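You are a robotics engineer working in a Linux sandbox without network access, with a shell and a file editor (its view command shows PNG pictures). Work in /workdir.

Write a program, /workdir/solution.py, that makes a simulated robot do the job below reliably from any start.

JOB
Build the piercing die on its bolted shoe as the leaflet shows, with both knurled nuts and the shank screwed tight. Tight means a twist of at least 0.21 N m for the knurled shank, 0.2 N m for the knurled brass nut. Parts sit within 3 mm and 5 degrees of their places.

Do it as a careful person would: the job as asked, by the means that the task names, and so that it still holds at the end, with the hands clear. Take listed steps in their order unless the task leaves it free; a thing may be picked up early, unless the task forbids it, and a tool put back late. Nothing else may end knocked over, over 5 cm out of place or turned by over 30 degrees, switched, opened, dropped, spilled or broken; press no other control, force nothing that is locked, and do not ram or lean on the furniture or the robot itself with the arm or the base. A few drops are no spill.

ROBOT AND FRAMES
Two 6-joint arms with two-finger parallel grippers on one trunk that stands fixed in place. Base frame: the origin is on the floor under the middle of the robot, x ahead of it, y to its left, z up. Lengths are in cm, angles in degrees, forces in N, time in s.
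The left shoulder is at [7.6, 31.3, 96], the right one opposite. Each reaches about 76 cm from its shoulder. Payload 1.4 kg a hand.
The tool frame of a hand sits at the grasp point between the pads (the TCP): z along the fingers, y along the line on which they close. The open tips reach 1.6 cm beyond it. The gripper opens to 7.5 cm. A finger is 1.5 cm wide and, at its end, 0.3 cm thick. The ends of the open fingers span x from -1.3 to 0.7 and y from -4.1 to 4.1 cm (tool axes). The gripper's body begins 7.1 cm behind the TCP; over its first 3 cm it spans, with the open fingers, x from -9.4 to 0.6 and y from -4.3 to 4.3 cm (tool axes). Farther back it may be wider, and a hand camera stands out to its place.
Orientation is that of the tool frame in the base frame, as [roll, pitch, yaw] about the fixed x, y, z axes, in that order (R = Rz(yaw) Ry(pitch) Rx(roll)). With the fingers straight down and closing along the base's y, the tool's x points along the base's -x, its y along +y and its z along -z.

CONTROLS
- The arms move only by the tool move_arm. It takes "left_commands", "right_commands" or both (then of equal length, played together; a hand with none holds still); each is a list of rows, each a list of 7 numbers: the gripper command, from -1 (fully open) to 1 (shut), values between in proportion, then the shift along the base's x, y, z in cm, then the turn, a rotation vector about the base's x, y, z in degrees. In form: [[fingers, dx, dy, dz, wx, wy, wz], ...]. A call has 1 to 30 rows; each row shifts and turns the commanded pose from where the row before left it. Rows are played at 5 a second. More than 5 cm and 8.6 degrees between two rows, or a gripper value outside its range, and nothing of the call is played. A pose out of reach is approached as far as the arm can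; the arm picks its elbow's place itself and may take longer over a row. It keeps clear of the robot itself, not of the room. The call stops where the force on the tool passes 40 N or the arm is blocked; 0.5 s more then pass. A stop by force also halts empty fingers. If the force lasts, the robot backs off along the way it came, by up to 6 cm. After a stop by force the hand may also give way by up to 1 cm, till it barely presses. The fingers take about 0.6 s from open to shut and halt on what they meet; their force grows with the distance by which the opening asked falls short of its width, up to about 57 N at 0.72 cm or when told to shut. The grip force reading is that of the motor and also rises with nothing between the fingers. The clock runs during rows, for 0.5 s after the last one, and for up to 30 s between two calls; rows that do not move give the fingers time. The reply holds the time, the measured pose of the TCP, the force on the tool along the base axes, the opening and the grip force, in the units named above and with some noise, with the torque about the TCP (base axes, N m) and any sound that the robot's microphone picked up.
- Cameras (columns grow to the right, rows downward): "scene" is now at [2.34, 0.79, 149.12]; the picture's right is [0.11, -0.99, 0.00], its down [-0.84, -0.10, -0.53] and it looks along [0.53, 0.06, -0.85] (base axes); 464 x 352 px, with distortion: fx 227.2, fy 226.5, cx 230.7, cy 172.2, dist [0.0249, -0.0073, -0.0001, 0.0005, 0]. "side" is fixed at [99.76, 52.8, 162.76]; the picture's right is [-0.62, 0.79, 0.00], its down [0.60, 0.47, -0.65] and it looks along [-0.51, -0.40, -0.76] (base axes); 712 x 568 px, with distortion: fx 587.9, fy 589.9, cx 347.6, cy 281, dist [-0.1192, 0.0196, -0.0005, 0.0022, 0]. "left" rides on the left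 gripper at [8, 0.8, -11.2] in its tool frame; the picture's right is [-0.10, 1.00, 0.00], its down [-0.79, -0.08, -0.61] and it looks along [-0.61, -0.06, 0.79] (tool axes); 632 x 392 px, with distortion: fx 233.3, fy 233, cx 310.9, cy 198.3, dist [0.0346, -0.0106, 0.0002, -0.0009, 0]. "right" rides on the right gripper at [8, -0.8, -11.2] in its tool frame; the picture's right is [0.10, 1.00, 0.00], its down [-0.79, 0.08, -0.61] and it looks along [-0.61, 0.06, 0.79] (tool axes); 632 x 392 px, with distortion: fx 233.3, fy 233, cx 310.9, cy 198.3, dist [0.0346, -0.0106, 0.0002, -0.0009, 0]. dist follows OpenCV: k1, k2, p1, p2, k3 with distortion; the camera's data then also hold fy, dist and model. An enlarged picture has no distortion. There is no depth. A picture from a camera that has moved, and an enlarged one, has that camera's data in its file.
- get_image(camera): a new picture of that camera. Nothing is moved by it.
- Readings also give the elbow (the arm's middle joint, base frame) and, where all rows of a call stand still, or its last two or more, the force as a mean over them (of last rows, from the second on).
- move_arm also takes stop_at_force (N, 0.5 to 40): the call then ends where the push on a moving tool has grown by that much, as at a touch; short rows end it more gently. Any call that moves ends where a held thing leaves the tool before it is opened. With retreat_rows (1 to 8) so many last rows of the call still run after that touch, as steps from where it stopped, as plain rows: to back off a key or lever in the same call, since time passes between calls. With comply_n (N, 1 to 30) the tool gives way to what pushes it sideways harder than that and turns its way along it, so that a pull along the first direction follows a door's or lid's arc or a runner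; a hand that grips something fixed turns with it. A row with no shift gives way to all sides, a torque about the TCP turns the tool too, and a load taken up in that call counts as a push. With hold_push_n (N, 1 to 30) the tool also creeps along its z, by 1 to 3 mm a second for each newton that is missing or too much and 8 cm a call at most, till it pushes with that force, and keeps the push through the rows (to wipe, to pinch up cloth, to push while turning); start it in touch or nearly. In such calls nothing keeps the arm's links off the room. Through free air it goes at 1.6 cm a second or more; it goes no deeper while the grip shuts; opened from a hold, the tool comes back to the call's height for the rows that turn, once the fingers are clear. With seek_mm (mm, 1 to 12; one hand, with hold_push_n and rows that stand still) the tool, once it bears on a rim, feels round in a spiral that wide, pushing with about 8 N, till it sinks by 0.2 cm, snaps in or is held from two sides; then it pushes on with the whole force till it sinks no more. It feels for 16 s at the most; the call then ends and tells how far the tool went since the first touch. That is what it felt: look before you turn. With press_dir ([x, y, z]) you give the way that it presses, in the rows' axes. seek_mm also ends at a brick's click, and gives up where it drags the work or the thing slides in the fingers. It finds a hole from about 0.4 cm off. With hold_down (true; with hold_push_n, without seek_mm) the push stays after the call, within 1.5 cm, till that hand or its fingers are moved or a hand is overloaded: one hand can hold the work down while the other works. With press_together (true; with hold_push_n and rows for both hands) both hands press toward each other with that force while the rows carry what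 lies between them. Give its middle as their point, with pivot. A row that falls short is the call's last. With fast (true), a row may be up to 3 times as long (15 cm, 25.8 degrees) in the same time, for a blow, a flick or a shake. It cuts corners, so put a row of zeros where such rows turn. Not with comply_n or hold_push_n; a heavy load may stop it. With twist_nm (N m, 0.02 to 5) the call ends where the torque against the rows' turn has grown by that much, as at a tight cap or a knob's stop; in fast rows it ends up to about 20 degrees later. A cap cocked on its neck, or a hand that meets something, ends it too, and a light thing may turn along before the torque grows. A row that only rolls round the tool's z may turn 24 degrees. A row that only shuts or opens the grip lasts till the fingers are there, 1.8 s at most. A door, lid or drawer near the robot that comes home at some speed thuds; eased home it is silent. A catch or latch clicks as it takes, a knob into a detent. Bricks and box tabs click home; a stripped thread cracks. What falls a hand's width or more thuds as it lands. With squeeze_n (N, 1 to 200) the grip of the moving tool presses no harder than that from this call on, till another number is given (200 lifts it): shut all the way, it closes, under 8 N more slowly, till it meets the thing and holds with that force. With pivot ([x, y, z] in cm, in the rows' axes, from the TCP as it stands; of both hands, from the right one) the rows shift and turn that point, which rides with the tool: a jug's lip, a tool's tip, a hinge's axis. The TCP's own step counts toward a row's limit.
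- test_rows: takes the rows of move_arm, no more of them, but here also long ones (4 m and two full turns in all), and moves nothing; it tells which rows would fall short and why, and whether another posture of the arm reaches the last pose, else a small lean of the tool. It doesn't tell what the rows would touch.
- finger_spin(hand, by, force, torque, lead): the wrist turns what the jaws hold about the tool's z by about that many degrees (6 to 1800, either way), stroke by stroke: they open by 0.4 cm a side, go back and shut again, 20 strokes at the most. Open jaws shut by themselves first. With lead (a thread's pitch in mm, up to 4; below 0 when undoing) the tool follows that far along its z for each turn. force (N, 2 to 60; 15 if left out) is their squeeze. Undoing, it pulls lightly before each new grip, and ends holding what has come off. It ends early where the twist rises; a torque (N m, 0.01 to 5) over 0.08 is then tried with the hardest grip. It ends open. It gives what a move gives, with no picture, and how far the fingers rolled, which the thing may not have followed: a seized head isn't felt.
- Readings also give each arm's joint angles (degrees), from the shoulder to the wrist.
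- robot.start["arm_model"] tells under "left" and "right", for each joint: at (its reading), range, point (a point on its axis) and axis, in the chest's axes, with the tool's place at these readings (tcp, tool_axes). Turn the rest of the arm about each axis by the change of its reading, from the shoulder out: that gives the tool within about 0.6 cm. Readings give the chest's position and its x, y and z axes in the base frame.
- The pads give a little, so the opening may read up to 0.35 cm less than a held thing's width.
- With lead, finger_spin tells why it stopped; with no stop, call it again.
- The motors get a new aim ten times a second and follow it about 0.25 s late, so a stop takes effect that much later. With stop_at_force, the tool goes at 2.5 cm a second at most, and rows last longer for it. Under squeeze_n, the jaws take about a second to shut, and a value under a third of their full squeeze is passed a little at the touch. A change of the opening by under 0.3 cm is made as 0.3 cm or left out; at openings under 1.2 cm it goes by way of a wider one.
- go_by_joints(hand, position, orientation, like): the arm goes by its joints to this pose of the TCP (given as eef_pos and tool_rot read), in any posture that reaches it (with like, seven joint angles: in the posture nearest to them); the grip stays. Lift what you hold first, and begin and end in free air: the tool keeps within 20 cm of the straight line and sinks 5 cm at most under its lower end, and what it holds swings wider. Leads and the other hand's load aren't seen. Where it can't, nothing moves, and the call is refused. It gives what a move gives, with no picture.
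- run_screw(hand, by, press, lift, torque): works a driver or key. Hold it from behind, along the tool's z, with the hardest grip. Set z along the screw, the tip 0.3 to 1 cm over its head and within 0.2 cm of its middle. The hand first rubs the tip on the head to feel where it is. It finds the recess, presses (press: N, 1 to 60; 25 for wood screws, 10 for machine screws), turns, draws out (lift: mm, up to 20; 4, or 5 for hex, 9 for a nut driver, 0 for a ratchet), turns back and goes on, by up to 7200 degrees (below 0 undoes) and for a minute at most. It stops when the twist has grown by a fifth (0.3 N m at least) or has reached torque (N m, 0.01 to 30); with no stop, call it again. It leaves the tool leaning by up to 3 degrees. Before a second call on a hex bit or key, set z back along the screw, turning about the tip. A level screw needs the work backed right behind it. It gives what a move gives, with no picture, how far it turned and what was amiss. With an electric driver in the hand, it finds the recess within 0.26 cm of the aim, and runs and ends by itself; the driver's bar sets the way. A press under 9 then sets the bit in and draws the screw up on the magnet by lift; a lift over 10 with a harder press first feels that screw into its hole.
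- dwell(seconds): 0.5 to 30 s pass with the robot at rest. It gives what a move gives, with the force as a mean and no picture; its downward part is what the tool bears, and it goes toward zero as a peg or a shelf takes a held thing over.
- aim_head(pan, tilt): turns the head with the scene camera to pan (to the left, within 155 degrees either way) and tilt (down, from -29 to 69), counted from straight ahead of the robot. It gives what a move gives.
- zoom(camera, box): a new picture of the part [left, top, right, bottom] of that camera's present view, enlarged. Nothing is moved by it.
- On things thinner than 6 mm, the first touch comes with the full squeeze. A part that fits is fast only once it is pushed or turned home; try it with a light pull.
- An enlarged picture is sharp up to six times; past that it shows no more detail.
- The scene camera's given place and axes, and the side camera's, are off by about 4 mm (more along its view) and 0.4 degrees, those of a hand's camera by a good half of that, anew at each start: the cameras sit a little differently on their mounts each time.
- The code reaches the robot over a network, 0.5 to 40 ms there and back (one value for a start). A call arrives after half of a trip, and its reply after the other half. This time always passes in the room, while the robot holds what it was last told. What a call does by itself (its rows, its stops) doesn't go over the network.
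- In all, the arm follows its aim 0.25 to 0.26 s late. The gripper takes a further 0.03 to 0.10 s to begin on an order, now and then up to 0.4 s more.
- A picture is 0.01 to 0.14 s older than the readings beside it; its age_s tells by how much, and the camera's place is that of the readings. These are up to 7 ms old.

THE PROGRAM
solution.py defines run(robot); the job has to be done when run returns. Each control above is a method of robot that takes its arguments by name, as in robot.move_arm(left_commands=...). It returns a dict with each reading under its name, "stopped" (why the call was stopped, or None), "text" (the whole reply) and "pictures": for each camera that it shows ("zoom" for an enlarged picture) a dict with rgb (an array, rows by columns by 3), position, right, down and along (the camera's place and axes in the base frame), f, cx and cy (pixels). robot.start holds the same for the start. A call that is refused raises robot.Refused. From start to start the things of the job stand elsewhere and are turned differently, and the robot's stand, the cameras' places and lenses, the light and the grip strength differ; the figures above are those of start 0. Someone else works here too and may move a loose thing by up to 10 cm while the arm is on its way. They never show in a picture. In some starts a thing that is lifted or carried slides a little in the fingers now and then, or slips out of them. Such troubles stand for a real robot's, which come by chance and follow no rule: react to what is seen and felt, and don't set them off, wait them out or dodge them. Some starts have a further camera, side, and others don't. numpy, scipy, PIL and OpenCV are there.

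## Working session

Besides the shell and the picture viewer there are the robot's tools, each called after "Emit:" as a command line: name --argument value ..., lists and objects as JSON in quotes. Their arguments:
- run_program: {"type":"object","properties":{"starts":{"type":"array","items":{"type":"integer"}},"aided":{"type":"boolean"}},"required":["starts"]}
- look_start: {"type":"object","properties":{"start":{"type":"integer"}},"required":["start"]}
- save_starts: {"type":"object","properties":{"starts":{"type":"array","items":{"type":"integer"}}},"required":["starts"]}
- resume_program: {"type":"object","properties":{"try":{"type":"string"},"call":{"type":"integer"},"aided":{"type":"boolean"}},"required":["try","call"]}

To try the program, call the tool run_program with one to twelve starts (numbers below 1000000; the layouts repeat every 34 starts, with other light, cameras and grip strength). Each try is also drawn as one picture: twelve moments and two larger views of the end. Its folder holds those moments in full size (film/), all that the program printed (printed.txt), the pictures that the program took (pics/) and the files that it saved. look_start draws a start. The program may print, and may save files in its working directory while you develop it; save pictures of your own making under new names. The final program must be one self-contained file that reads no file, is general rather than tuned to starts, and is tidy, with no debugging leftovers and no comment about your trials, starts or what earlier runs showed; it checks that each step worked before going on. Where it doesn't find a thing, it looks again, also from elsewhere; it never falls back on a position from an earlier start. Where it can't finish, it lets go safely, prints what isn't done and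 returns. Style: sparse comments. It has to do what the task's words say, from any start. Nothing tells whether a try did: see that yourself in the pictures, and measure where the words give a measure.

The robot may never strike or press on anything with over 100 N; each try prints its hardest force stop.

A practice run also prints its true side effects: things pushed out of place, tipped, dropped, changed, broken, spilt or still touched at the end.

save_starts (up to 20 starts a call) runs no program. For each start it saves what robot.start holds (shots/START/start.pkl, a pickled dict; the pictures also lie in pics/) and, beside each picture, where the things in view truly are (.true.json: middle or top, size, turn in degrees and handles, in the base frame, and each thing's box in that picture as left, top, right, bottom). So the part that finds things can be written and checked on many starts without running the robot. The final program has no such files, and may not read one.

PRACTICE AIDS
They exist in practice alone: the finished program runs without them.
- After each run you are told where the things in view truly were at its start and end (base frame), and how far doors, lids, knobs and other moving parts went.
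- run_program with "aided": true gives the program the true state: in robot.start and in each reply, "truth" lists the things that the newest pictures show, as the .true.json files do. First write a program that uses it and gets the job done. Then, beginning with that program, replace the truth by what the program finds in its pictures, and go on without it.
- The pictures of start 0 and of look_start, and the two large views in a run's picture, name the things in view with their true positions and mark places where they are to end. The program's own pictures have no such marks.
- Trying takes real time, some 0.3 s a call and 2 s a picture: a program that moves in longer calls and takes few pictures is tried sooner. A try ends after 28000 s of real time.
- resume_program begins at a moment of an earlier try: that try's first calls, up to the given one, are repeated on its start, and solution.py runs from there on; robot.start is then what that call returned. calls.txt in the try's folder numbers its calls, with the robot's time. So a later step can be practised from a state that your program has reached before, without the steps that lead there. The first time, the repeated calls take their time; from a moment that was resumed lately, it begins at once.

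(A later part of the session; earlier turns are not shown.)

```bash
cd /workdir; cat src/e_arm.py
```

```text
# ---------------------------------------------------------------- the arms

# Joints: azimuth, shoulder, elbow, wrist pitch, wrist yaw, roll.
LIMITS = np.array([[-140, -84, 22, -86, -86, -116], [140, 114, 171, 86, 86, 116]], float)
OVERRUN = np.array([4, 2, 6, 1.5, 1.5, 1.5])
PLAY = np.array([.28, 1.15, .42, .45, .5, .42])
LASH = np.array([.16, 0, 0, 0, .09, .05])
FLEX = np.array([.05, .07, .02, 0, 0, 0])
SCATTER = np.array([.08, .2, .25, .15, .12, .12])
STIFFNESS = np.array([80, 80, 80, 10, 10, 10])
DOWN = frame(R=np.diag([-1., 1, -1]))
TOOL = frame((-4.4, 0, -16.63)) @ DOWN
UPPER, FORE = 26.4, np.array([24.5, 0, 6])
WIDEST, TIP = 7.5, 1.6
FINGER_RIMS = Shape('fingers', [Lines([[(x, side * (WIDEST / 2 + y), z) for x, y, z in line] for side in (1, -1) for line in (
    ((.65, .353, 1.1), (.65, .719, -1)), ((.65, .973, -1.7), (.65, 2.014, -4.2)), ((-1.6, .031, .5), (-4.35, .221, -2.5)))])])


class Trouble(Exception):
    """A step did not work out."""


def base_of(side):
    return np.array([6., 30 * side, 96])


def forward(side, q):
    a, s, e, w, v, r = np.moveaxis(q, -1, 0)
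    return (frame(base_of(side)) @ hinge(2, a) @ frame(2 * X) @ hinge(1, s) @ frame(UPPER * Z) @ hinge(1, e - 90)
            @ frame(FORE) @ hinge(1, w - 90) @ frame(-7.4 * Z) @ hinge(0, v) @ hinge(2, r) @ TOOL)


def inverse(side, T):
    """Joint angles for tool poses; the elbow is straight for those out of reach."""
    W = T @ inv(TOOL)
    x, y, z = np.moveaxis(W[..., :3, 3] - base_of(side), -1, 0)
    a = np.arctan2(y, x)
    M = hinge(2, -np.degrees(a)) @ W
    pitch = np.arctan2(M[..., 0, 2], M[..., 2, 2])
    x, z, fore = np.hypot(x, y) - 2 + 7.4 * np.sin(pitch), z + 7.4 * np.cos(pitch), norm(FORE)
    bend = np.arccos(np.clip((x * x + z * z - UPPER ** 2 - fore ** 2) / (2 * UPPER * fore), -1, 1))
    s = np.arctan2(x, z) - np.arctan2(fore * np.sin(bend), UPPER + fore * np.cos(bend))
    e = bend + np.arctan2(FORE[2], FORE[0])
    return np.degrees(np.stack([a, s, e, pitch - s - e + np.pi, -np.arcsin(np.clip(M[..., 1, 2], -1, 1)),
                                np.arctan2(M[..., 1, 0], M[..., 1, 1])], -1))


def slack(q):
    return np.minimum(q - LIMITS[0], LIMITS[1] - q).min(-1)


def jacobian(side, q, point=np.zeros(3)):
    T = forward(side, q + .01 * np.eye(7, 6))
    return np.array([difference(T[6], moved, point) for moved in T[:6]]).T / .01


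def eased(rows):
    """Shares of a way after each of about so many rows, starting and ending gently."""
    steps = np.ones(int(np.ceil(rows)) + (rows > 1))
    steps[[0, -1]] = .5
    return np.cumsum(steps) / steps.sum()


def hand_shape(opening):
    return Shape('hand', [Finger(1, opening), Finger(-1, opening), Slab(10.4, max(8.8, opening + 6), -8.8, -6.1, x=-4.4)])


class Arm:
    """One arm, with estimates of its joints' play, of how its readings err, and of the pose of what it holds."""

    def __init__(self, robot, name):
        self.robot, self.name, self.side = robot, name, 1 if name == 'left' else -1
        self.home = np.array([82. * self.side, 0, 100, 80, 0, 0])
        # The error: offsets of the six joints, a shift of the base, and a shift and turn that hold only nearby.
        self.error = np.zeros(15)
        self.nearby = leeway(.35, .45)
        self.doubt = block_diag(np.eye(6) * 1.5 ** 2, np.diag([1, 1, .1]), self.nearby)
        self.held = self.in_hand = self.q = self.command = self.lag = None
        self.fingers, self.load, self.gears = -1.0, 0.0, np.zeros(6)
        # A joint comes to rest at its command plus its bias and sag, short by its play.
        self.bias, self.play = np.zeros(6), PLAY.copy()
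        self.joint_doubt = np.array([np.diag([0, (.15 * play) ** 2]) for play in PLAY])
        self.read(robot.start)
        self.lens = View(robot.start['pictures'][name])
        self.lens.pose = self.mount = inv(forward(self.side, self.motors)) @ self.lens.pose

    def read(self, reply):
        R = Rotation.from_euler('xyz', reply[self.name + '_tool_rot'], degrees=True).as_matrix()
        self.motors = inverse(self.side, frame(reply[self.name + '_eef_pos'], R))
        if self.command is None or reply.get('stopped') or 'out of reach' in reply.get('text', ''):
            self.command = self.motors
            self.joint_doubt[:, 0, 0] += 1
        self.gears = np.clip(self.gears, self.motors - LASH, self.motors + LASH)
        q = self.gears - FLEX * np.clip(self.command - self.motors, -5, 5)
        if self.q is not None:
            moved = difference(forward(self.side, self.q), forward(self.side, q))
            keep = np.r_[np.ones(9), np.full(6, np.exp(-norm(moved[:3]) / 60 - norm(moved[3:]) / 150))]
            self.error *= keep
            self.doubt *= np.outer(keep, keep)
            self.doubt[9:, 9:] += self.nearby * (1 - keep[-1] ** 2)
        self.q, self.opening, self.reply = q, reply[self.name + '_gripper_width'], reply
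        self.bring_along()

    def bring_along(self):
        if self.held:
            self.held.pose = self.pose @ self.in_hand

    def pose_at(self, q):
        T = forward(self.side, q + self.error[:6])
        T[..., :3, 3] += self.error[6:9] + self.error[9:12]
        T[..., :3, :3] = turn(self.error[12:]) @ T[..., :3, :3]
        return T

    def joints_for(self, T):
        T = shifted(T, -self.error[6:9] - self.error[9:12])
        T[..., :3, :3] = turn(-self.error[12:]) @ T[..., :3, :3]
        return inverse(self.side, T) - self.error[:6]

    @property
    def pose(self):
        return self.pose_at(self.q)

    @property
    def parked(self):
        return abs(self.q - self.home).max() < 8

    # ------------------------------------------------------------ seeing

    def error_map(self):
        return np.c_[jacobian(self.side, self.q + self.error[:6]), np.eye(6, 3), np.eye(6)]

    def hand(self, *views):
        """The hand as a body that a fit may move, and with it its views and what it holds."""
        H = self.error_map()
        hand = Body(hand_shape(self.opening), self.pose, [*views, *filter(None, [self.held])])
        return hand.loosen(H @ self.doubt @ H.T + leeway(.05, .1), np.zeros(3))

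    def learn(self, hand):
        gain = self.doubt @ self.error_map().T @ np.linalg.inv(hand.give)
        self.error += gain @ offset(hand)
        self.doubt -= gain @ (hand.give - hand.spread) @ gain.T
        self.error[9:] += difference(self.pose, hand.pose)
        self.bring_along()

    def picture(self, points, margin):
        """An enlarged view that takes in some points and a margin (cm) around them."""
        points = apply(inv(self.pose), points)
        uv, pad = self.lens.project(points), margin * self.lens.f / norm(points - self.lens.eye)[:, None]
        low, high = (np.clip(v, 0, self.lens.size) for v in ((uv - pad).min(0), (uv + pad).max(0)))
        size = self.lens.size * np.clip(((high - low) / self.lens.size).max(), 1 / 6, .9)
        corner = np.clip((low + high - size) / 2, 0, self.lens.size - size)
        view = View(self.robot.zoom(camera=self.name, box=np.r_[corner, corner + size].round(1).tolist())['pictures']['zoom'])
        view.pose = self.pose @ self.mount
        return view

    def find_fingers(self):
        """Measures where the camera sits, from the outline of the open fingers."""
        view = self.picture(apply(self.pose, FINGER_RIMS.solids[0].lines.reshape(-1, 3)), .6)
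        fingers = Body(FINGER_RIMS, self.pose).loosen(leeway(.25, 0))
        if lock_on(view, [fingers]) < .55:
            return False
        refine([view], [fingers], (), (2, 1.5))
        self.lens.pose = self.mount = shifted(self.mount, -apply(inv(self.pose), fingers.position))
        return True

    # ------------------------------------------------------------ moving

    def rows_to(self, command, fast=False):
        command = np.clip(command, LIMITS[0] - OVERRUN, LIMITS[1] + OVERRUN)
        d, self.command = difference(forward(self.side, self.command), forward(self.side, command)), command
        parts = int(max(norm(d[:3]) / 4.9, norm(d[3:]) / 8.5) / (3 if fast else 1)) + 1
        return [[self.fingers, *(d / parts).tolist()]] * parts

    def send(self, rows, fast=False):
        for k in range(0, len(rows), 30):
            self.read(self.robot.move_arm(**{self.name + '_commands': rows[k:k + 30]}, fast=fast))
            if self.held and self.opening < .25:
                name, self.held, self.load = self.held.name, None, 0.0
                raise Trouble(f'the {name} slipped out of the fingers')
            if self.reply['stopped']:
                return False
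        return True

    def sag(self, q):
        if not self.load:
            return np.zeros(6)
        rise = jacobian(self.side, q, apply(self.in_hand, self.held.shape.centre))[2] / 100
        return -np.degrees(np.degrees(rise) * self.load / STIFFNESS)

    def follow(self, path, touching=False, opening=None, fast=False):
        """Leads the joints along a path, each aimed ahead by its play, after the fingers if an opening is given."""
        rows, start, last, rest, way = [], self.q, self.q, self.motors, np.zeros(6)
        if opening is not None:
            rows = self.finger_rows(opening)
        for q in path:
            going = abs(q - last) > .3 * SCATTER
            way, last = np.where(going, np.sign(q - last), way), np.where(going, q, last)
            lead = self.play * way - self.bias - self.sag(q)
            self.gears = np.where(going, q + FLEX * lead, self.gears)
            rest = np.where(going, self.gears + LASH * way, rest)
            rows += self.rows_to(rest + lead, fast)
        self.gears = self.gears - 2 * LASH * way * (abs(last - start) > 1)
        expected = self.command - lead
        if not self.send(rows, fast):
            return False
        self.lag = expected - self.motors
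        self.joint_doubt[:, 0, 0] += np.minimum(.02 + .01 * abs(self.q - start).max(), .3) ** 2
        for j in np.flatnonzero(way * (not touching and not fast)):
            h, P = np.array([1, -way[j]]), self.joint_doubt[j]
            gain = P @ h / (h @ P @ h + SCATTER[j] ** 2)
            self.bias[j] -= gain[0] * self.lag[j]
            self.play[j] = np.clip(self.play[j] - gain[1] * self.lag[j], .4 * PLAY[j], 2 * PLAY[j])
            self.joint_doubt[j] = P - np.outer(gain, h @ P) + np.diag([0, .01 * PLAY[j]]) ** 2
        note('      move', way.astype(int), 'lag', self.lag, 'bias', self.bias, 'play', self.play)  # dev
        return True

    def bear(self, load):
        self.joint_doubt[:, 0, 0] += (.3 * self.sag(self.q)) ** 2
        self.load = load
        self.joint_doubt[:, 0, 0] += (.3 * self.sag(self.q)) ** 2

    def sweep(self, corners):
        """The path along straight lines in joint space."""
        path = []
        for a, b in zip(corners, corners[1:]):
            T = forward(self.side, np.linspace(a, b, 5))
            steps = np.array([difference(A, B) for A, B in zip(T, T[1:])])
            rows = 4 * max(norm(steps[:, :3]).max() / 4.3, norm(steps[:, 3:]).max() / 7.6)
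            path += list(a + np.outer(eased(rows), b - a)) if rows > .01 else []
        return path or [corners[-1]]

    def line(self, goal, pace, point=np.zeros(3)):
        """The path that takes a point of the tool straight to where it is in the goal pose."""
        d, pivot = difference(self.pose, goal, point), apply(self.pose, point)
        shares = eased(max(norm(d[:3]) / pace, norm(d[3:]) / 7, .5))
        path = self.joints_for(np.array([nudged(self.pose, d * share, pivot) for share in shares]))
        if slack(path[-1]) < -3.5:
            raise Trouble('out of reach')
        return path

    def glide(self, goal, pace=1.5, touching=False):
        return self.follow(self.line(goal, pace), touching)

    def trim(self, goal, weights, point=np.zeros(3), tries=3):
        """Corrects the pose with those joints that promise the least weighted miss, till that miss is below one."""
        for _ in range(tries):
            miss = weights @ difference(self.pose, goal, point)
            if norm(miss) < 1:
                break
            J = weights @ jacobian(self.side, self.q + self.error[:6], point)
            plans = []
            for code in range(64):
                used = J * (code >> np.arange(6) & 1)
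                step = np.linalg.solve(used.T @ used + .05 * np.eye(6), used.T @ miss)
                plans.append((norm(miss - used @ step) ** 2 + .6 * np.sum((used * SCATTER) ** 2), code, step))
            _, code, step = min(plans)
            if not code:
                break
            if not self.follow(self.sweep([self.q, self.q + step])):
                return False
        return True

    def shoulder_way(self, q, point):
        """How the shoulder turns, and how the pose changes at a point of the tool, for each cm that this point rises by it."""
        way = jacobian(self.side, q + self.error[:6], point)[:, 1]
        return np.eye(6)[1] / way[2], way / way[2]

    def dip(self, depth, point, touching=True):
        """Lowers a point of the tool by the shoulder alone, whose arc does not stray as a straight way does."""
        step = -depth * self.shoulder_way(self.q, point)[0]
        return self.follow(self.q + np.outer(eased(abs(depth) / .5), step), touching)

    def set_opening(self, opening):
        """The opening that the next move brings about."""
        self.fingers = float(np.clip(1 - 2 * opening / WIDEST, -1, 1))

    def finger_rows(self, opening):
        """Rows that take any strain off the joints, so that they do not creep, and then set the fingers."""
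        rows = self.rows_to(self.motors - self.bias - self.sag(self.q))
        self.set_opening(opening)
        return rows + [[self.fingers] + [0.] * 6]

    def work_fingers(self, opening):
        self.send(self.finger_rows(opening))

    def twist(self, path, step, opening):
        """Follows a path of so many degrees a step around an axis, and tells the torque (N m) that it ends with."""
        fast = len(path) > 8
        if not self.follow([*path[2:-2:5], path[-1]] if fast else path[1:], True, opening, fast):
            raise Trouble('the fingers came off the knurl')
        return np.radians(STIFFNESS * self.lag) @ (path[-1] - path[-2]) / step
```

```bash
cd /workdir; cat src/f_plan.py
```

```text
# ---------------------------------------------------------------- planning

MARGINS = (0, .2, .4, .6, 1., 1.6, 2.4)
TIGHTNESS = np.array([np.inf, 10, 5, 2.5, 1.3, .5, .15, 0])
EYE = np.array([8, 0, -11.2])
DETOUR = 3.5
STROKE_STEP = 4

# One carry: the part is taken at the pose `start`, with the tool at `grasp` in its frame, and brought to the pose `end`.
Carry = namedtuple('Carry', 'cost arm grasp start end final')


def spaced(a, b, step):
    return np.linspace(a, b, int((b - a) / step) + 2)


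@lru_cache
def hand_cloud(opening):
    """Points on the hand, its camera and the wrist (tool frame), and the room that each should keep beneath it."""
    points = []
    for z in (1.6, 1.2, .6, -.2, -1.3, -2.3, -3.3, -4.2, -5, -5.8):
        xs = spaced(Finger.back(z) + .05, .6, .5 if z > 0 else 1.1)
        points += [(x, side * (opening / 2 + u), z) for x in xs for u in (0, Finger.thickness(z)) for side in (1, -1)]
    half = max(4.6, opening / 2 + 3.2)
    points += [(x, y, -6.1) for x in spaced(-9.8, 1, 1.4) for y in spaced(-half, half, 1.4)]
    points += [(x, y, -8.8) for x in (-9.8, 1) for y in spaced(-half, half, 1.4)]
    points += [(x, y, z) for x, z in ((3, -12), (5, -11.5), (7, -10.3), (8.5, -10.3), (9.6, -11.5), (9.6, -13.5)) for y in (-2, 0, 2)]
    points += [(7.5 * np.cos(a) - 4.4, 7.5 * np.sin(a), z) for a in np.arange(0, 6.2, .4) for z in (-15, -22)]
    points = np.array(points)
    return points, .02 + .055 * (TIP - points[:, 2])


def placed(T, P):
    return P @ np.swapaxes(T[..., :3, :3], -1, -2) + T[..., None, :3, 3]


class Room:
    """Height maps of the things on the table, widened by each margin, and a side from which hands should come by choice."""

    def __init__(self, bodies, favour=np.zeros(3)):
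        heights, self.favour = relief(bodies), favour
        (x0, x1), (y0, y1) = cells(np.array([[-10, -41], [14, 41.]]))
        heights[x0:x1, y0:y1] = 92
        self.maps = [cv2.dilate(heights, disc(margin / CELL)) for margin in MARGINS]

    def gap(self, P, margin=-1):
        return P[..., 2] - self.maps[margin][cells(P)]

    def clearance(self, T, opening):
        """How many of the margins the hand keeps in each of the poses T."""
        cloud, sink = hand_cloud(round(opening, 1))
        kept = np.zeros(len(T), int)
        for first in range(0, len(T), 500):
            rows = np.arange(first, min(first + 500, len(T)))
            P = placed(T[rows], cloud)
            at, z = np.ravel_multi_index(cells(P), CELLS), P[..., 2] - sink
            for k in reversed(range(len(MARGINS))):
                free = (z > self.maps[k].take(at)).all(1)
                kept[rows[free]] = k + 1
                rows, at, z = rows[~free], at[~free], z[~free]
        return kept

    def hidden(self, T, point):
        """The share of the way from a point to the hand's camera that is barred."""
        way = placed(T, EYE[None]) - point
        return (self.gap(point + np.linspace(.12, .8, 14)[:, None] * way, 1) < 0).mean(-1)


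def upright_grasp(tip, tilt):
    """A hold from above on a part's axis, with the lowest corner of the fingers at a height."""
    cross, sine = np.clip(tilt / 45, -.3, .42), np.sin(np.radians(tilt))
    height = tip + max((.6 - cross) * sine, -(.55 + cross) * sine)
    return frame(height * Z) @ hinge(1, -tilt) @ DOWN @ frame((-cross, 0, -TIP))


def cross_grasp(shape, tilt):
    """A hold on a turned part that lies on its side."""
    grip = shape.grip
    height = max((grip.low + grip.high) / 2, grip.high - 1.3)
    bite = min(.5, apply(shape.lying, height * Z)[2] - .35)
    return frame(height * Z) @ hinge(1, -tilt) @ DOWN @ frame((.1 * bite, 0, bite - TIP))


def grasps_of(shape, fallen):
    grasps = [upright_grasp(shape.grip.tip, tilt) for tilt in range(-30, 51, 5)]
    # The camera has to see past the block to the end of the shoe, and both ends of the holder.
    if shape is BLOCK:
        grasps = [shifted(G, -2 * X) for G in grasps]
    if shape is HOLDER:
        grasps = [hinge(2, yaw) @ G for yaw in range(45, 136, 15) for G in grasps]
    if fallen:
        grasps += [cross_grasp(shape, side * tilt) for tilt in range(35, 146, 5) for side in (1, -1)]
    cloud, sink = hand_cloud(round(shape.grip.width + 1.2, 1))
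    body = Shape('', [Round([(0, shape.grip.width / 2), (shape.high[2], shape.grip.width / 2)])]) if shape.round else shape
    return np.array([G for G in grasps if (body.distance(apply(G, cloud)) > sink).all()])


def is_lying(pose):
    return abs(pose[2, 2]) < .6


def equivalents(shape, pose, rolls=(0,)):
    """The poses that look like this one and in which the fingers close level, or rolled by so much around a lying part."""
    if not shape.round:
        return pose @ hinge(2, np.array([0, 180]))
    if is_lying(pose):
        level = frame(pose[:3, 3], turn(Z * heading(pose[:3, 2])) @ turn(Y * angle(Z, pose[:3, 2])))
        poses = level @ hinge(2, np.add.outer([0, 180], rolls).ravel())
    else:
        poses = frame(pose[:3, 3], None if pose[2, 2] > 0 else turn(180 * Y)) @ hinge(2, np.arange(0, 360, 12))
    if shape in REVERSIBLE:
        poses = np.concatenate([poses, poses @ frame(shape.high[2] * Z) @ hinge(1, 180)])
        poses = poses[poses[:, 2, 2] > -.6]
    return poses


def strain(arm, T, rise=0.0):
    """How hard it is for an arm to take the poses T and to rise from them."""
    low, high = arm.joints_for(T), arm.joints_for(shifted(T, rise * Z))
    left = np.minimum(slack(low), slack(high))
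    return np.where(left > 0, 3 * np.maximum(1 - left / 10, 0) ** 2 + np.maximum(45 - low[..., 2], 0) / 15, np.inf)


class Station:
    """A place where a part is taken or set down, with the cost of each arm and grasp there."""

    def __init__(self, room, arms, grasps, poses, opening, rise=5, easy_tilt=30, extra=0.0, sight=None):
        self.poses = poses
        T = poses[:, None] @ grasps
        tilt = np.degrees(np.arccos(np.clip(-T[..., 2, 2], -1, 1)))
        cost = np.where(tilt < 62, (tilt / easy_tilt) ** 2, np.inf) + (T[..., 2, 1] / .3) ** 2 + np.reshape(extra, (-1, 1))
        cost = np.array([cost + norm(room.favour) - T[..., :3, 0] @ room.favour + strain(arm, T, rise) for arm in arms])
        some = np.isfinite(cost).any(0)
        T = T[some]
        sight = T[:, None, :3, 3] + T[:, None, :3, 2] if sight is None else sight
        cost[:, some] += TIGHTNESS[room.clearance(T, min(opening, WIDEST))] + np.minimum(12 * room.hidden(shifted(T, 2 * Z), sight), 3)
        self.cost, self.best = cost.min(1), cost.argmin(1)

    def choice(self, other=0.0):
        """The least cost together with other costs, the numbers of its arm and grasp, and the part's pose."""
        total = self.cost + other
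        k, g = np.unravel_index(total.argmin(), total.shape)
        return total[k, g], k, g, self.poses[self.best[k, g]]


def free_spots(room, corners, start):
    """Open places on the table: the best of each strip in front of the robot, and one near the part."""
    P = np.stack(np.meshgrid(np.arange(26, 48, 1.), np.arange(-50, 51, 1.), TABLE + .3), -1).reshape(-1, 3)
    reach = cv2.distanceTransform((room.maps[0] < TABLE + .1).astype(np.uint8), cv2.DIST_L2, 5)[cells(P)] * CELL
    reach = np.minimum(reach, [inland(corners, p) - 2 for p in P])
    merit = np.minimum(reach, 11) - .03 * abs(P[:, 0] - 38) - .01 * norm(P - start)
    picks = [np.argmax(np.where(abs(P[:, 1] - y) <= 8, merit, -99)) for y in (-40, -24, -8, 8, 24, 40)]
    return [P[k] - .3 * Z for k in picks if reach[k] > 2.5]


def relay_stations(room, corners, arms, body, grasps, fallen):
    shape, stations, opening = body.shape, [], body.shape.grip.width + 1.2
    for spot in free_spots(room, corners, body.middle):
        rests = [shifted(rest, spot) for rest in ([flat(0, 0, 0, yaw) for yaw in range(0, 180, 15)] if not shape.round else [
            flat(0, 0, 0, yaw) @ shape.lying for yaw in range(0, 360, 30)] if fallen else [])]
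        for rest in rests:
            P = apply(rest, shape.skin[:200])
            if room.maps[4][cells(P)].max() < TABLE + .1 and min(inland(corners, p) for p in P[:20]) > 3:
                stations.append(Station(room, arms, grasps, equivalents(shape, rest), opening))
        if shape.round:
            leans = [0] + ([8, -8, 16, -16] if fallen and shape is SHANK else [])
            poses = [equivalents(shape, frame(spot + Z * shape.high[0] * np.sin(np.radians(abs(lean))))) @ hinge(1, lean) for lean in leans]
            extra = np.repeat(np.square(leans) / 100, len(poses[0])) + 15 * (shape in UNSTEADY)
            stations.append(Station(room, arms, grasps, np.concatenate(poses), opening, extra=extra))
    return stations


def start_station(room, arms, body, grasps):
    return Station(room, arms, grasps, equivalents(body.shape, body.pose, (0, -7, 7, -14, 14, -21, 21)), body.shape.grip.width + 1.2)


def plan_carry(room, corners, arms, body, goal=None, fallen=False):
    """The first carry of the cheapest way to bring a part to a goal station, or else to any open place."""
    fallen = body.shape.round and (fallen or body.axis[2] < .6)
    grasps = grasps_of(body.shape, fallen)
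    start, end = start_station(room, arms, body, grasps), goal(grasps) if goal else None
    if np.isinf(start.cost.min()):
        return None

    def link(a, b, rest=0.0):
        cost, k, g, pose = a.choice(b.cost)
        return Carry(cost + rest, arms[k], grasps[g], pose, b.poses[b.best[k, g]], b is end)

    options = [link(start, end)] if end else []
    if not end or options[0].cost > start.cost.min() + end.cost.min() + DETOUR:
        relays = relay_stations(room, corners, arms, body, grasps, fallen)
        rests = np.array([DETOUR + link(relay, end).cost if end else 0.0 for relay in relays])
        if end and relays:
            costs = np.array([relay.cost.ravel() for relay in relays])
            hops = np.array([(costs + cost).min(1) for cost in costs]) + DETOUR
            for _ in range(2):
                rests = np.minimum(rests, (hops + rests).min(1))
        options += [link(start, relay, rest) for relay, rest in zip(relays, rests)]
    best = min(options, key=lambda carry: carry.cost, default=None)
    if body.shape in UNSTEADY and not fallen and (not best or best.cost > 15):
        return plan_carry(room, corners, arms, body, goal, True)
    return best if best and np.isfinite(best.cost) else None


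def pushed(body, point, way):
    """The poses through which a part slides while a point of it is pushed along a way."""
    poses, point, step, spread = [body.pose], apply(inv(body.pose), point), way / 6, body.shape.radius ** 2 / 3.5
    for _ in range(6):
        middle = apply(poses[-1], body.shape.middle)
        lever = (apply(poses[-1], point) - middle) * (1, 1, 0)
        shift = (spread * step + lever * (lever @ step)) / (spread + lever @ lever)
        poses.append(nudged(poses[-1], np.r_[shift, np.degrees(np.cross(lever, shift)) / spread], middle))
    return np.array(poses)


def plan_shove(room, full_room, corners, arms, body):
    """The arm, and the first and last pose of its shut fingers, that push a part to where it is easiest to take."""
    P, grasps, options = body.points(), grasps_of(body.shape, body.axis[2] < .6), []
    cloud, floor = hand_cloud(0)[0], P[:, 2].min()
    for way in hinge(2, np.arange(0, 360, 30))[:, :3, 0]:
        aside = (P - body.middle) @ np.cross(Z, way)
        for share in (0,) if body.shape.round and not is_lying(body.pose) else (-.65, 0, .65):
            row = P[abs(aside - share * aside.max()) < .4]
            point = row[(row @ way).argmin()] * (1, 1, 0) + floor * Z
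            for length in (3.5, 6):
                slid = pushed(body, point, way * length)
                swept = placed(slid, body.shape.skin[:100]).reshape(-1, 3)
                crowded = np.mean(room.maps[0][cells(swept)] > floor + .3)
                if crowded > .03 or min(inland(corners, p) for p in swept[-20:]) < 2:
                    continue
                after = min(start_station(room, arms, Body(body.shape, slid[-1]), grasps).cost.min(), 20 + nearness(arms, slid[-1]))
                for arm in arms:
                    toward = flat(*point + .3 * Z, heading(point - base_of(arm.side)))
                    T = np.array([toward @ hinge(1, -lean) @ hinge(2, roll) @ DOWN @ frame(-TIP * Z)
                                  for lean in range(0, 46, 15) for roll in range(-90, 91, 45)])
                    T[:, 2, 3] += floor + .3 - placed(T, cloud)[..., 2].min(1)
                    first = np.concatenate([shifted(T, -way * back) for back in (1.3, 2.2)])
                    last = np.tile(shifted(T, way * (length - .7)), (2, 1, 1))
                    cost = strain(arm, first, 3) + strain(arm, last, 3) + 4 * (1 + first[:, 2, 2])
                    if np.isfinite(cost).any():
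                        cost += TIGHTNESS[full_room.clearance(first, 0)] + TIGHTNESS[room.clearance(last, 0)]
                        cost += TIGHTNESS[room.clearance((first + last) / 2, 0)]
                        options.append((cost.min() + after + 200 * crowded + .1 * length, arm, first[cost.argmin()], last[cost.argmin()]))
    best = min(options, key=lambda option: option[0], default=[np.inf])
    return best[1:] if np.isfinite(best[0]) else None


def nearness(arms, pose):
    return min(abs(norm((pose[:3, 3] - base_of(arm.side))[:2]) - 40) for arm in arms)


def lifted(arm, q, level, inward=0.0):
    """The joints with the tool raised to a level: straight up as far as they reach, then by the shoulder."""
    T = arm.pose_at(q)
    out = (T[:3, 3] - base_of(arm.side)) * (1, 1, 0)
    way = Z * max(level - T[2, 3], 0) - unit(out) * np.clip(norm(out) - 35, 0, inward)
    for step in arm.joints_for(np.array([shifted(T, way * share) for share in np.linspace(.1, 1, 10)])):
        if slack(step) < min(slack(q), 0) - .5:
            break
        q = step
    return q - np.eye(6)[1] * np.degrees(max(level - arm.pose_at(q)[2, 3], 0) / norm(out))


def route(room, arm, goal, opening):
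    """Corners in joint space of the lowest way to a goal on which the hand and its load stay well clear."""
    cloud, sink = hand_cloud(round(opening, 1))
    if arm.held:
        load = apply(arm.in_hand, arm.held.shape.skin[:200])
        cloud, sink = np.vstack([cloud, load]), np.r_[sink, np.zeros(len(load))]
    options = []
    lowest = min(arm.pose[2, 3], arm.pose_at(goal)[2, 3])
    for inward in (0, 10):
        for level in np.arange(lowest, 109, 2.):
            corners = [arm.q, lifted(arm, arm.q, level, inward), lifted(arm, goal, level, inward), goal]
            across = np.linspace(*corners[1:3], int(abs(corners[2] - corners[1]).max() / 2.5) + 2)
            ends = np.vstack([np.linspace(*corners[:2], 5), np.linspace(*corners[2:], 5)])
            lack = max(2 - (room.gap(placed(arm.pose_at(across), cloud)) - sink).min(), 0)
            lack += max(-(room.gap(placed(arm.pose_at(ends), cloud), 2) - sink).min(), 0)
            options.append((round(lack, 1), len(options), corners))
            if lack == 0:
                return corners
    return min(options)[2]


def seat_station(room, arms, seat, pose):
    """The station at a seat, whose pose is given, as a function of the grasps."""
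    poses = equivalents(seat.shape, shifted(pose, seat.drop * Z))
    rise = seat.entry - seat.z - seat.drop + 2
    return lambda grasps: Station(room, arms, grasps, poses, seat.shape.grip.width + .7, rise, 20,
                                  sight=pose[:3, 3] + Z * (seat.entry - seat.z + .5))


def viewpoints(room, arm, point, distances, slant=38):
    """Joints from which a hand's camera looks at a point, so many degrees off the fingers' way: one for each of three sides."""
    found, sight = [], turn(-Y * slant) @ Z
    for spin in np.array([-55, 0, 55]) * arm.side:
        poses = np.array([flat(*point, heading(point - base_of(arm.side)) + spin) @ hinge(1, -tilt) @ DOWN @ frame(-EYE - far * sight)
                          for far in distances for tilt in (-10, 0, 10, 20, 30)])
        joints = arm.joints_for(poses)
        fine = (slack(joints) > 5) & (poses[:, 2, 3] > TABLE + 11) & (room.clearance(shifted(poses, -3 * Z), WIDEST) > 6)
        found += list(joints[fine][:1])
    return found


def stroke_poses(room, arm, body, tip, opening):
    """The longest clockwise run of tool poses around an upright part, with the finger tips at a height on it."""
    options = []
    for tilt in range(15, 36, 5):
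        yaws = heading(body.position - base_of(arm.side)) + np.arange(120, -121, -STROKE_STEP)
        poses = frame(body.position) @ hinge(2, yaws) @ upright_grasp(tip, tilt)
        joints = arm.joints_for(poses)
        fine = (slack(joints) > 1) & (joints[:, 2] > 26) & (room.clearance(poses, opening) > 0)
        run = max(np.split(np.arange(len(fine)), np.flatnonzero(~fine)), key=len)[1:]
        options.append((len(run) - tilt / 4, tilt, poses[run]))
    return max(options)[2]
```

```bash
cd /workdir; cat src/g_job.py
```

```text
# ---------------------------------------------------------------- the job

def strictness(along, about, R=np.eye(3)):
    """Weights for a miss of pose, from what may be left along (cm) and about (degrees) the axes R."""
    return np.kron(np.eye(2), R.T) / np.r_[along, about][:, None]


def level_axes(pose):
    """Level axes whose y is the line on which the fingers close."""
    return turn(Z * (heading(pose[:3, 1]) - 90))


class Bench:
    """What is known to be on the table, and the ways of finding out."""

    def __init__(self, robot):
        self.robot = robot
        self.arms = [Arm(robot, 'left'), Arm(robot, 'right')]
        self.shoe = self.corners = None
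        # A pending part is on its seat, but not yet known to be home. Ghosts are finds that a closer look refuted.
        self.fixtures, self.loose, self.built, self.pending, self.ghosts = [], [], {}, None, []
        self.favour = np.zeros(3)

    @property
    def assembly(self):
        return [self.shoe, *self.built.values()]

    def things(self, without=None):
        return [b for b in [*self.assembly, self.pending, *self.fixtures, *self.loose] if b and b is not without]

    def room(self, without=None):
        return Room(self.things(without), self.favour)

    def near(self, body, distance=14):
        return [b for b in self.things(body) if norm(b.middle - body.middle) < b.shape.radius + distance]

    def missing(self):
        wanted = [seat.shape for seat in SEATS if seat not in self.built]
        for body in filter(None, [*self.loose, self.pending]):
            wanted.remove(body.shape)
        return wanted

    def seat_pose(self, seat, like=None):
        pose = self.shoe.pose @ frame((seat.x, 0, seat.z))
        return pose if like is None else min(equivalents(seat.shape, pose), key=lambda T: abs(T - like).sum())

    # ------------------------------------------------------------ getting about

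    def travel(self, arm, goal, opening=None):
        for other in self.arms:
            if other is not arm:
                self.park(other)
        corners = route(self.room(), arm, goal, max(arm.opening, opening or 0))
        if opening is not None:
            arm.set_opening(opening)
        if not arm.follow(arm.sweep(corners)):
            raise Trouble('the arm was stopped on its way')

    def hover(self, arm, pose, height, opening=None):
        self.travel(arm, lifted(arm, arm.joints_for(pose), pose[2, 3] + height), opening)

    def park(self, arm):
        if not arm.parked:
            arm.follow(arm.sweep(route(self.room(), arm, arm.home, arm.opening)))

    # ------------------------------------------------------------ looking over the table

    def prepare(self):
        for arm in self.arms:
            self.park(arm)
            arm.find_fingers()
            note('mount', arm.mount[:3, 3])  # dev
        for pan, tilt in ((0, 57), (10, 52), (-10, 61)):
            overview = take_overview(self.robot, pan, tilt)
            self.corners, leaflet = overview.corners, overview.leaflet()
            known = [leaflet] if leaflet else []
            known += find_parts(overview, known, [SHOE, RACK] + [seat.shape for seat in SEATS])
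            trace('survey', overview, known)  # dev
            self.fixtures = [b for b in known if b.shape in (LEAFLET, RACK)]
            self.loose = [b for b in known if b.shape.grip]
            self.shoe = next((Body(SHOE, b.pose) for b in known if b.shape is SHOE), None)
            if self.shoe and not self.missing():
                break
        if not self.shoe:
            raise Trouble('the shoe was not found')
        self.loose += find_parts(overview, self.things(), self.missing(), True)
        for arm in self.arms:
            self.get_bearings(arm)

    def get_bearings(self, arm):
        """Learns how an arm's readings err, from views of the shoe."""
        for joints in viewpoints(self.room(), arm, self.shoe.middle, (24, 28, 32)):
            self.travel(arm, joints, WIDEST)
            view = arm.picture(self.shoe.points(200), 4)
            hand = arm.hand(view)
            score = lock_on(view, self.assembly, [hand], hand)
            refine([view], self.assembly, [hand], (2, 1.5), hand)
            note('bearings %s %.2f' % (arm.name, score), offset(hand), np.sqrt(np.diag(hand.give)))  # dev
            trace('bearings', view, self.assembly, hand)  # dev
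            if score > .5:
                arm.learn(hand)

    def survey(self):
        """Looks over the table again, for what has moved or fallen."""
        for arm in self.arms:
            self.park(arm)
        overview = take_overview(self.robot)
        self.loose = [body for body in self.loose if overview.confirms(body, self.near(body))]
        note('survey for', [s.name for s in self.missing()])  # dev
        self.loose += find_parts(overview, self.things(), self.missing(), True, self.ghosts)
        trace('survey', overview, self.things())  # dev

    def look_around(self, shape, first):
        """Seeks a part with the hands' cameras, outward from a place."""
        grid = [np.array([x, y, TABLE]) for x in (32, 47, 62) for y in self.shoe.position[1] + np.arange(-48, 49, 24)]
        for place in [first * (1, 1, 0) + TABLE * Z] + sorted(grid, key=lambda p: norm(p - first)):
            arm = min(self.arms, key=lambda arm: norm(place - base_of(arm.side)))
            for joints in viewpoints(self.room(), arm, place, (34, 40), 14)[1:2]:
                self.travel(arm, joints, WIDEST)
                view = arm.picture(place[None], 10)
                hand = arm.hand(view)
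                if lock_on(view, [Body(b.shape, b.pose) for b in self.things() if b.shape is not LEAFLET], [hand], hand) < .4:
                    hand.move_to(arm.pose)
                overview = Overview([view])
                overview.keep_to(self.corners)
                self.loose += find_parts(overview, self.things(), [s for s in self.missing() if s is shape], True)
                trace('around', view, self.things())  # dev
            if shape not in self.missing():
                return

    # ------------------------------------------------------------ looking closely

    def fit_loose(self, arm, view, body, pose, stray):
        """Fits a loose part from a pose, and the hand with it. Returns how well, the part's pose and the hand."""
        trial, lying = Body(body.shape, pose), is_lying(pose)
        perched = trial.points(300)[:, 2].min() > TABLE + .25
        lean = 1.5 if body.shape in (PILLAR, PUNCH) and not lying else 3 if perched and lying else .7 if perched else .2
        spin = 0 if body.shape.round and not lying else 1 + 10 * stray
        trial.loosen(leeway((stray, stray, .04 + .3 * stray * (perched and lying)), (lean, lean, spin)))
        view.pose = arm.pose @ arm.mount
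        hand = arm.hand(view)
        others = [hand, *self.near(body)]
        score = lock_on(view, [trial], others, hand)
        refine([view], [trial], others, (2, 1.5), hand)
        note('  look %s %.2f' % (body.name, score), 'body', offset(trial), 'hand', offset(hand))  # dev
        trace('look', view, [trial], *others)  # dev
        return score, trial.pose, hand

    def look_at(self, arm, body, stray):
        """Finds a loose part in a new picture. Returns how it has to be moved, or None if it lies otherwise than was planned."""
        view, start = arm.picture(body.points(200), .8 + 3 * stray), body.pose
        fits = [self.fit_loose(arm, view, body, start, stray)]
        if fits[0][0] < .65:
            view.pose = arm.pose @ arm.mount
            levels = {TABLE, round(body.points(300)[:, 2].min(), 1)}
            rests = [shifted(rest, (*(body.middle - apply(rest, body.shape.middle))[:2], z))
                     for rests in rests_of(body.shape, True) for rest in rests for z in levels]
            fits += [self.fit_loose(arm, view, body, pose, .2) for pose in likeliest(view, body.shape, rests, 3)]
        score, pose, hand = max(fits, key=lambda fit: fit[0] + .08 * (fit is fits[0]))
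        if score < .45:
            self.loose.remove(body)
            self.ghosts.append(body)
            raise Trouble(f'the {body.name} is not where it was')
        arm.learn(hand)
        body.pose = pose
        change = difference(start, pose, body.shape.middle)
        return pose @ inv(start) if norm(change[:3]) < 1.5 and norm(change[3:]) < 15 else None

    def look_in_hand(self, arm, view, others):
        held = arm.held
        pivot, R = apply(inv(held.pose), arm.pose[:3, 3] + arm.pose[:3, 2]), level_axes(arm.pose)
        fits, start = [], held.pose
        for slip in (1, 3, 7):
            held.pose = start
            spin = 0 if held.shape.round and not is_lying(start) else slip * (1.5 if held.shape is HOLDER else .7)
            held.loosen(leeway((.12 * slip, .06, .12 * slip), (.7, 1.2 * slip, spin), R), pivot)
            fits.append((lock_on(view, [held], others) - .01 * slip, held.pose))
            if fits[-1][0] > .7:
                break
        score, held.pose = max(fits, key=lambda fit: fit[0])
        held.expected = held.expected if len(fits) == 1 else held.pose
        if score < .42:
            trace('lost', view, [held], *others)  # dev
            held.pose = start
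            raise Trouble(f'the {held.name} was not seen in the hand')
        return score

    def locate_hand(self, arm, views, others):
        """Fits the hand against the assembly, with more leeway if need be."""
        for seat, body in self.built.items():
            lean = .8 if body.shape is PILLAR else .2
            body.loosen(leeway((.05, .05, .02), (lean, lean, 0 if body.shape.round else .4)), 1.2 * Z)
            body.expected = self.seat_pose(seat, body.pose)
        before = [body.pose for body in self.assembly]
        for extra in (0, 1):
            hand = arm.hand(*views)
            hand.give = hand.give + extra * leeway(.4, .8)
            score = lock_on(views[-1], self.assembly, [hand, *others], hand)
            if score > (.4 if extra else .6):
                return hand
            note('  poor lock %.2f' % score)  # dev
            trace('poor', views[-1], self.assembly, hand, *others)  # dev
            hand.move_to(arm.pose)
            for body, pose in zip(self.assembly, before):
                body.pose = pose
        raise Trouble('the assembly was not recognised')

    def look_at_seat(self, arm, seat):
        """Fits the held part and the hand against the assembly."""
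        held = arm.held
        P = held.points(300)
        mouth = apply(self.shoe.pose, (seat.x, 0, seat.entry))
        views = [arm.picture(np.vstack([P, mouth]), .6)] if held.shape.round else []
        around = self.shoe.points(400)
        views.append(arm.picture(np.vstack([P, around[norm((around - mouth)[:, :2]) < (7 if held.shape.round else 12)]]), .8))
        own = self.look_in_hand(arm, views[0], [arm.hand(), *self.assembly])
        hand = self.locate_hand(arm, views, [held])
        refine(views, [held, *self.assembly], [hand], (4, 3, 2, 1.5), hand)
        note('  seat look %.2f %.2f %.2f' % (own, agreement(views[0], [held], [hand, *self.assembly]), agreement(views[-1], self.assembly, [hand, held])), 'held', offset(held), 'hand', offset(hand))  # dev
        for view in views: trace('seat', view, [held, *self.assembly], hand)  # dev
        arm.in_hand = inv(hand.pose) @ held.pose
        arm.learn(hand)

    def measure(self, arm, seat, heights, enough):
        """How far above its seat the pending part is, sought about some heights; None if it is not seen there."""
        body, start, fits = self.pending, self.pending.pose, []
        home, around = self.seat_pose(seat, start), self.shoe.points(400)
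        P = apply(home, body.shape.skin[:200])
        view = arm.picture(np.vstack([P, P + max(heights) * Z, around[norm((around - body.position)[:, :2]) < 5]]), .8)
        body.pose = shifted(home, heights[0] * Z)
        hand = self.locate_hand(arm, [view], [body])
        for height in heights:
            body.pose = shifted(home, height * Z)
            body.loosen(leeway((.06, .06, .4), (1, 1, 0 if body.shape.round else .5)))
            score = lock_on(view, [body], [hand, *self.assembly])
            miss = difference(home, body.pose, body.shape.middle)
            fits.append((score * (miss[2] > -.3 and norm(miss[:2]) < .3), body.pose, body.expected))
            if fits[-1][0] > .8:
                break
        score, body.pose, body.expected = max(fits, key=lambda fit: fit[0])
        refine([view], [body, *self.assembly], [hand], (3, 2, 1.5), hand)
        note('  check %s %.2f' % (body.name, score), difference(home, body.pose), 'hand', offset(hand))  # dev
        trace('check', view, [body, *self.assembly], hand)  # dev
        arm.learn(hand)
        if score < enough:
            body.pose = start
            return None
        rim = P if not body.shape.round else apply(home, np.zeros((1, 3)))
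        return (apply(body.pose @ inv(home), rim) - rim)[:, 2].max()

    def check(self, seat):
        """How far above its seat the pending part is. Looks from other sides if need be."""
        place = self.seat_pose(seat)[:3, 3]
        heights = [0, *np.arange(min(self.pending.position[2] - place[2], seat.entry - seat.z), .3, -1.5), seat.entry - seat.z - .3]
        stands = [(arm, None) for arm in self.arms if norm(arm.pose[:2, 3] - place[:2]) < 8]
        arm = min(self.arms, key=lambda arm: norm(place - base_of(arm.side)))
        stands += [(arm, joints) for joints in viewpoints(self.room(), arm, self.pending.middle, (20, 24, 28), 30)]
        for arm, joints in stands:
            if joints is not None:
                self.travel(arm, joints, WIDEST)
            with suppress(Trouble):
                height = self.measure(arm, seat, heights, .55)
                if height is not None:
                    return height
        self.pending = None
        raise Trouble(f'the {seat.shape.name} is not at its seat')
```

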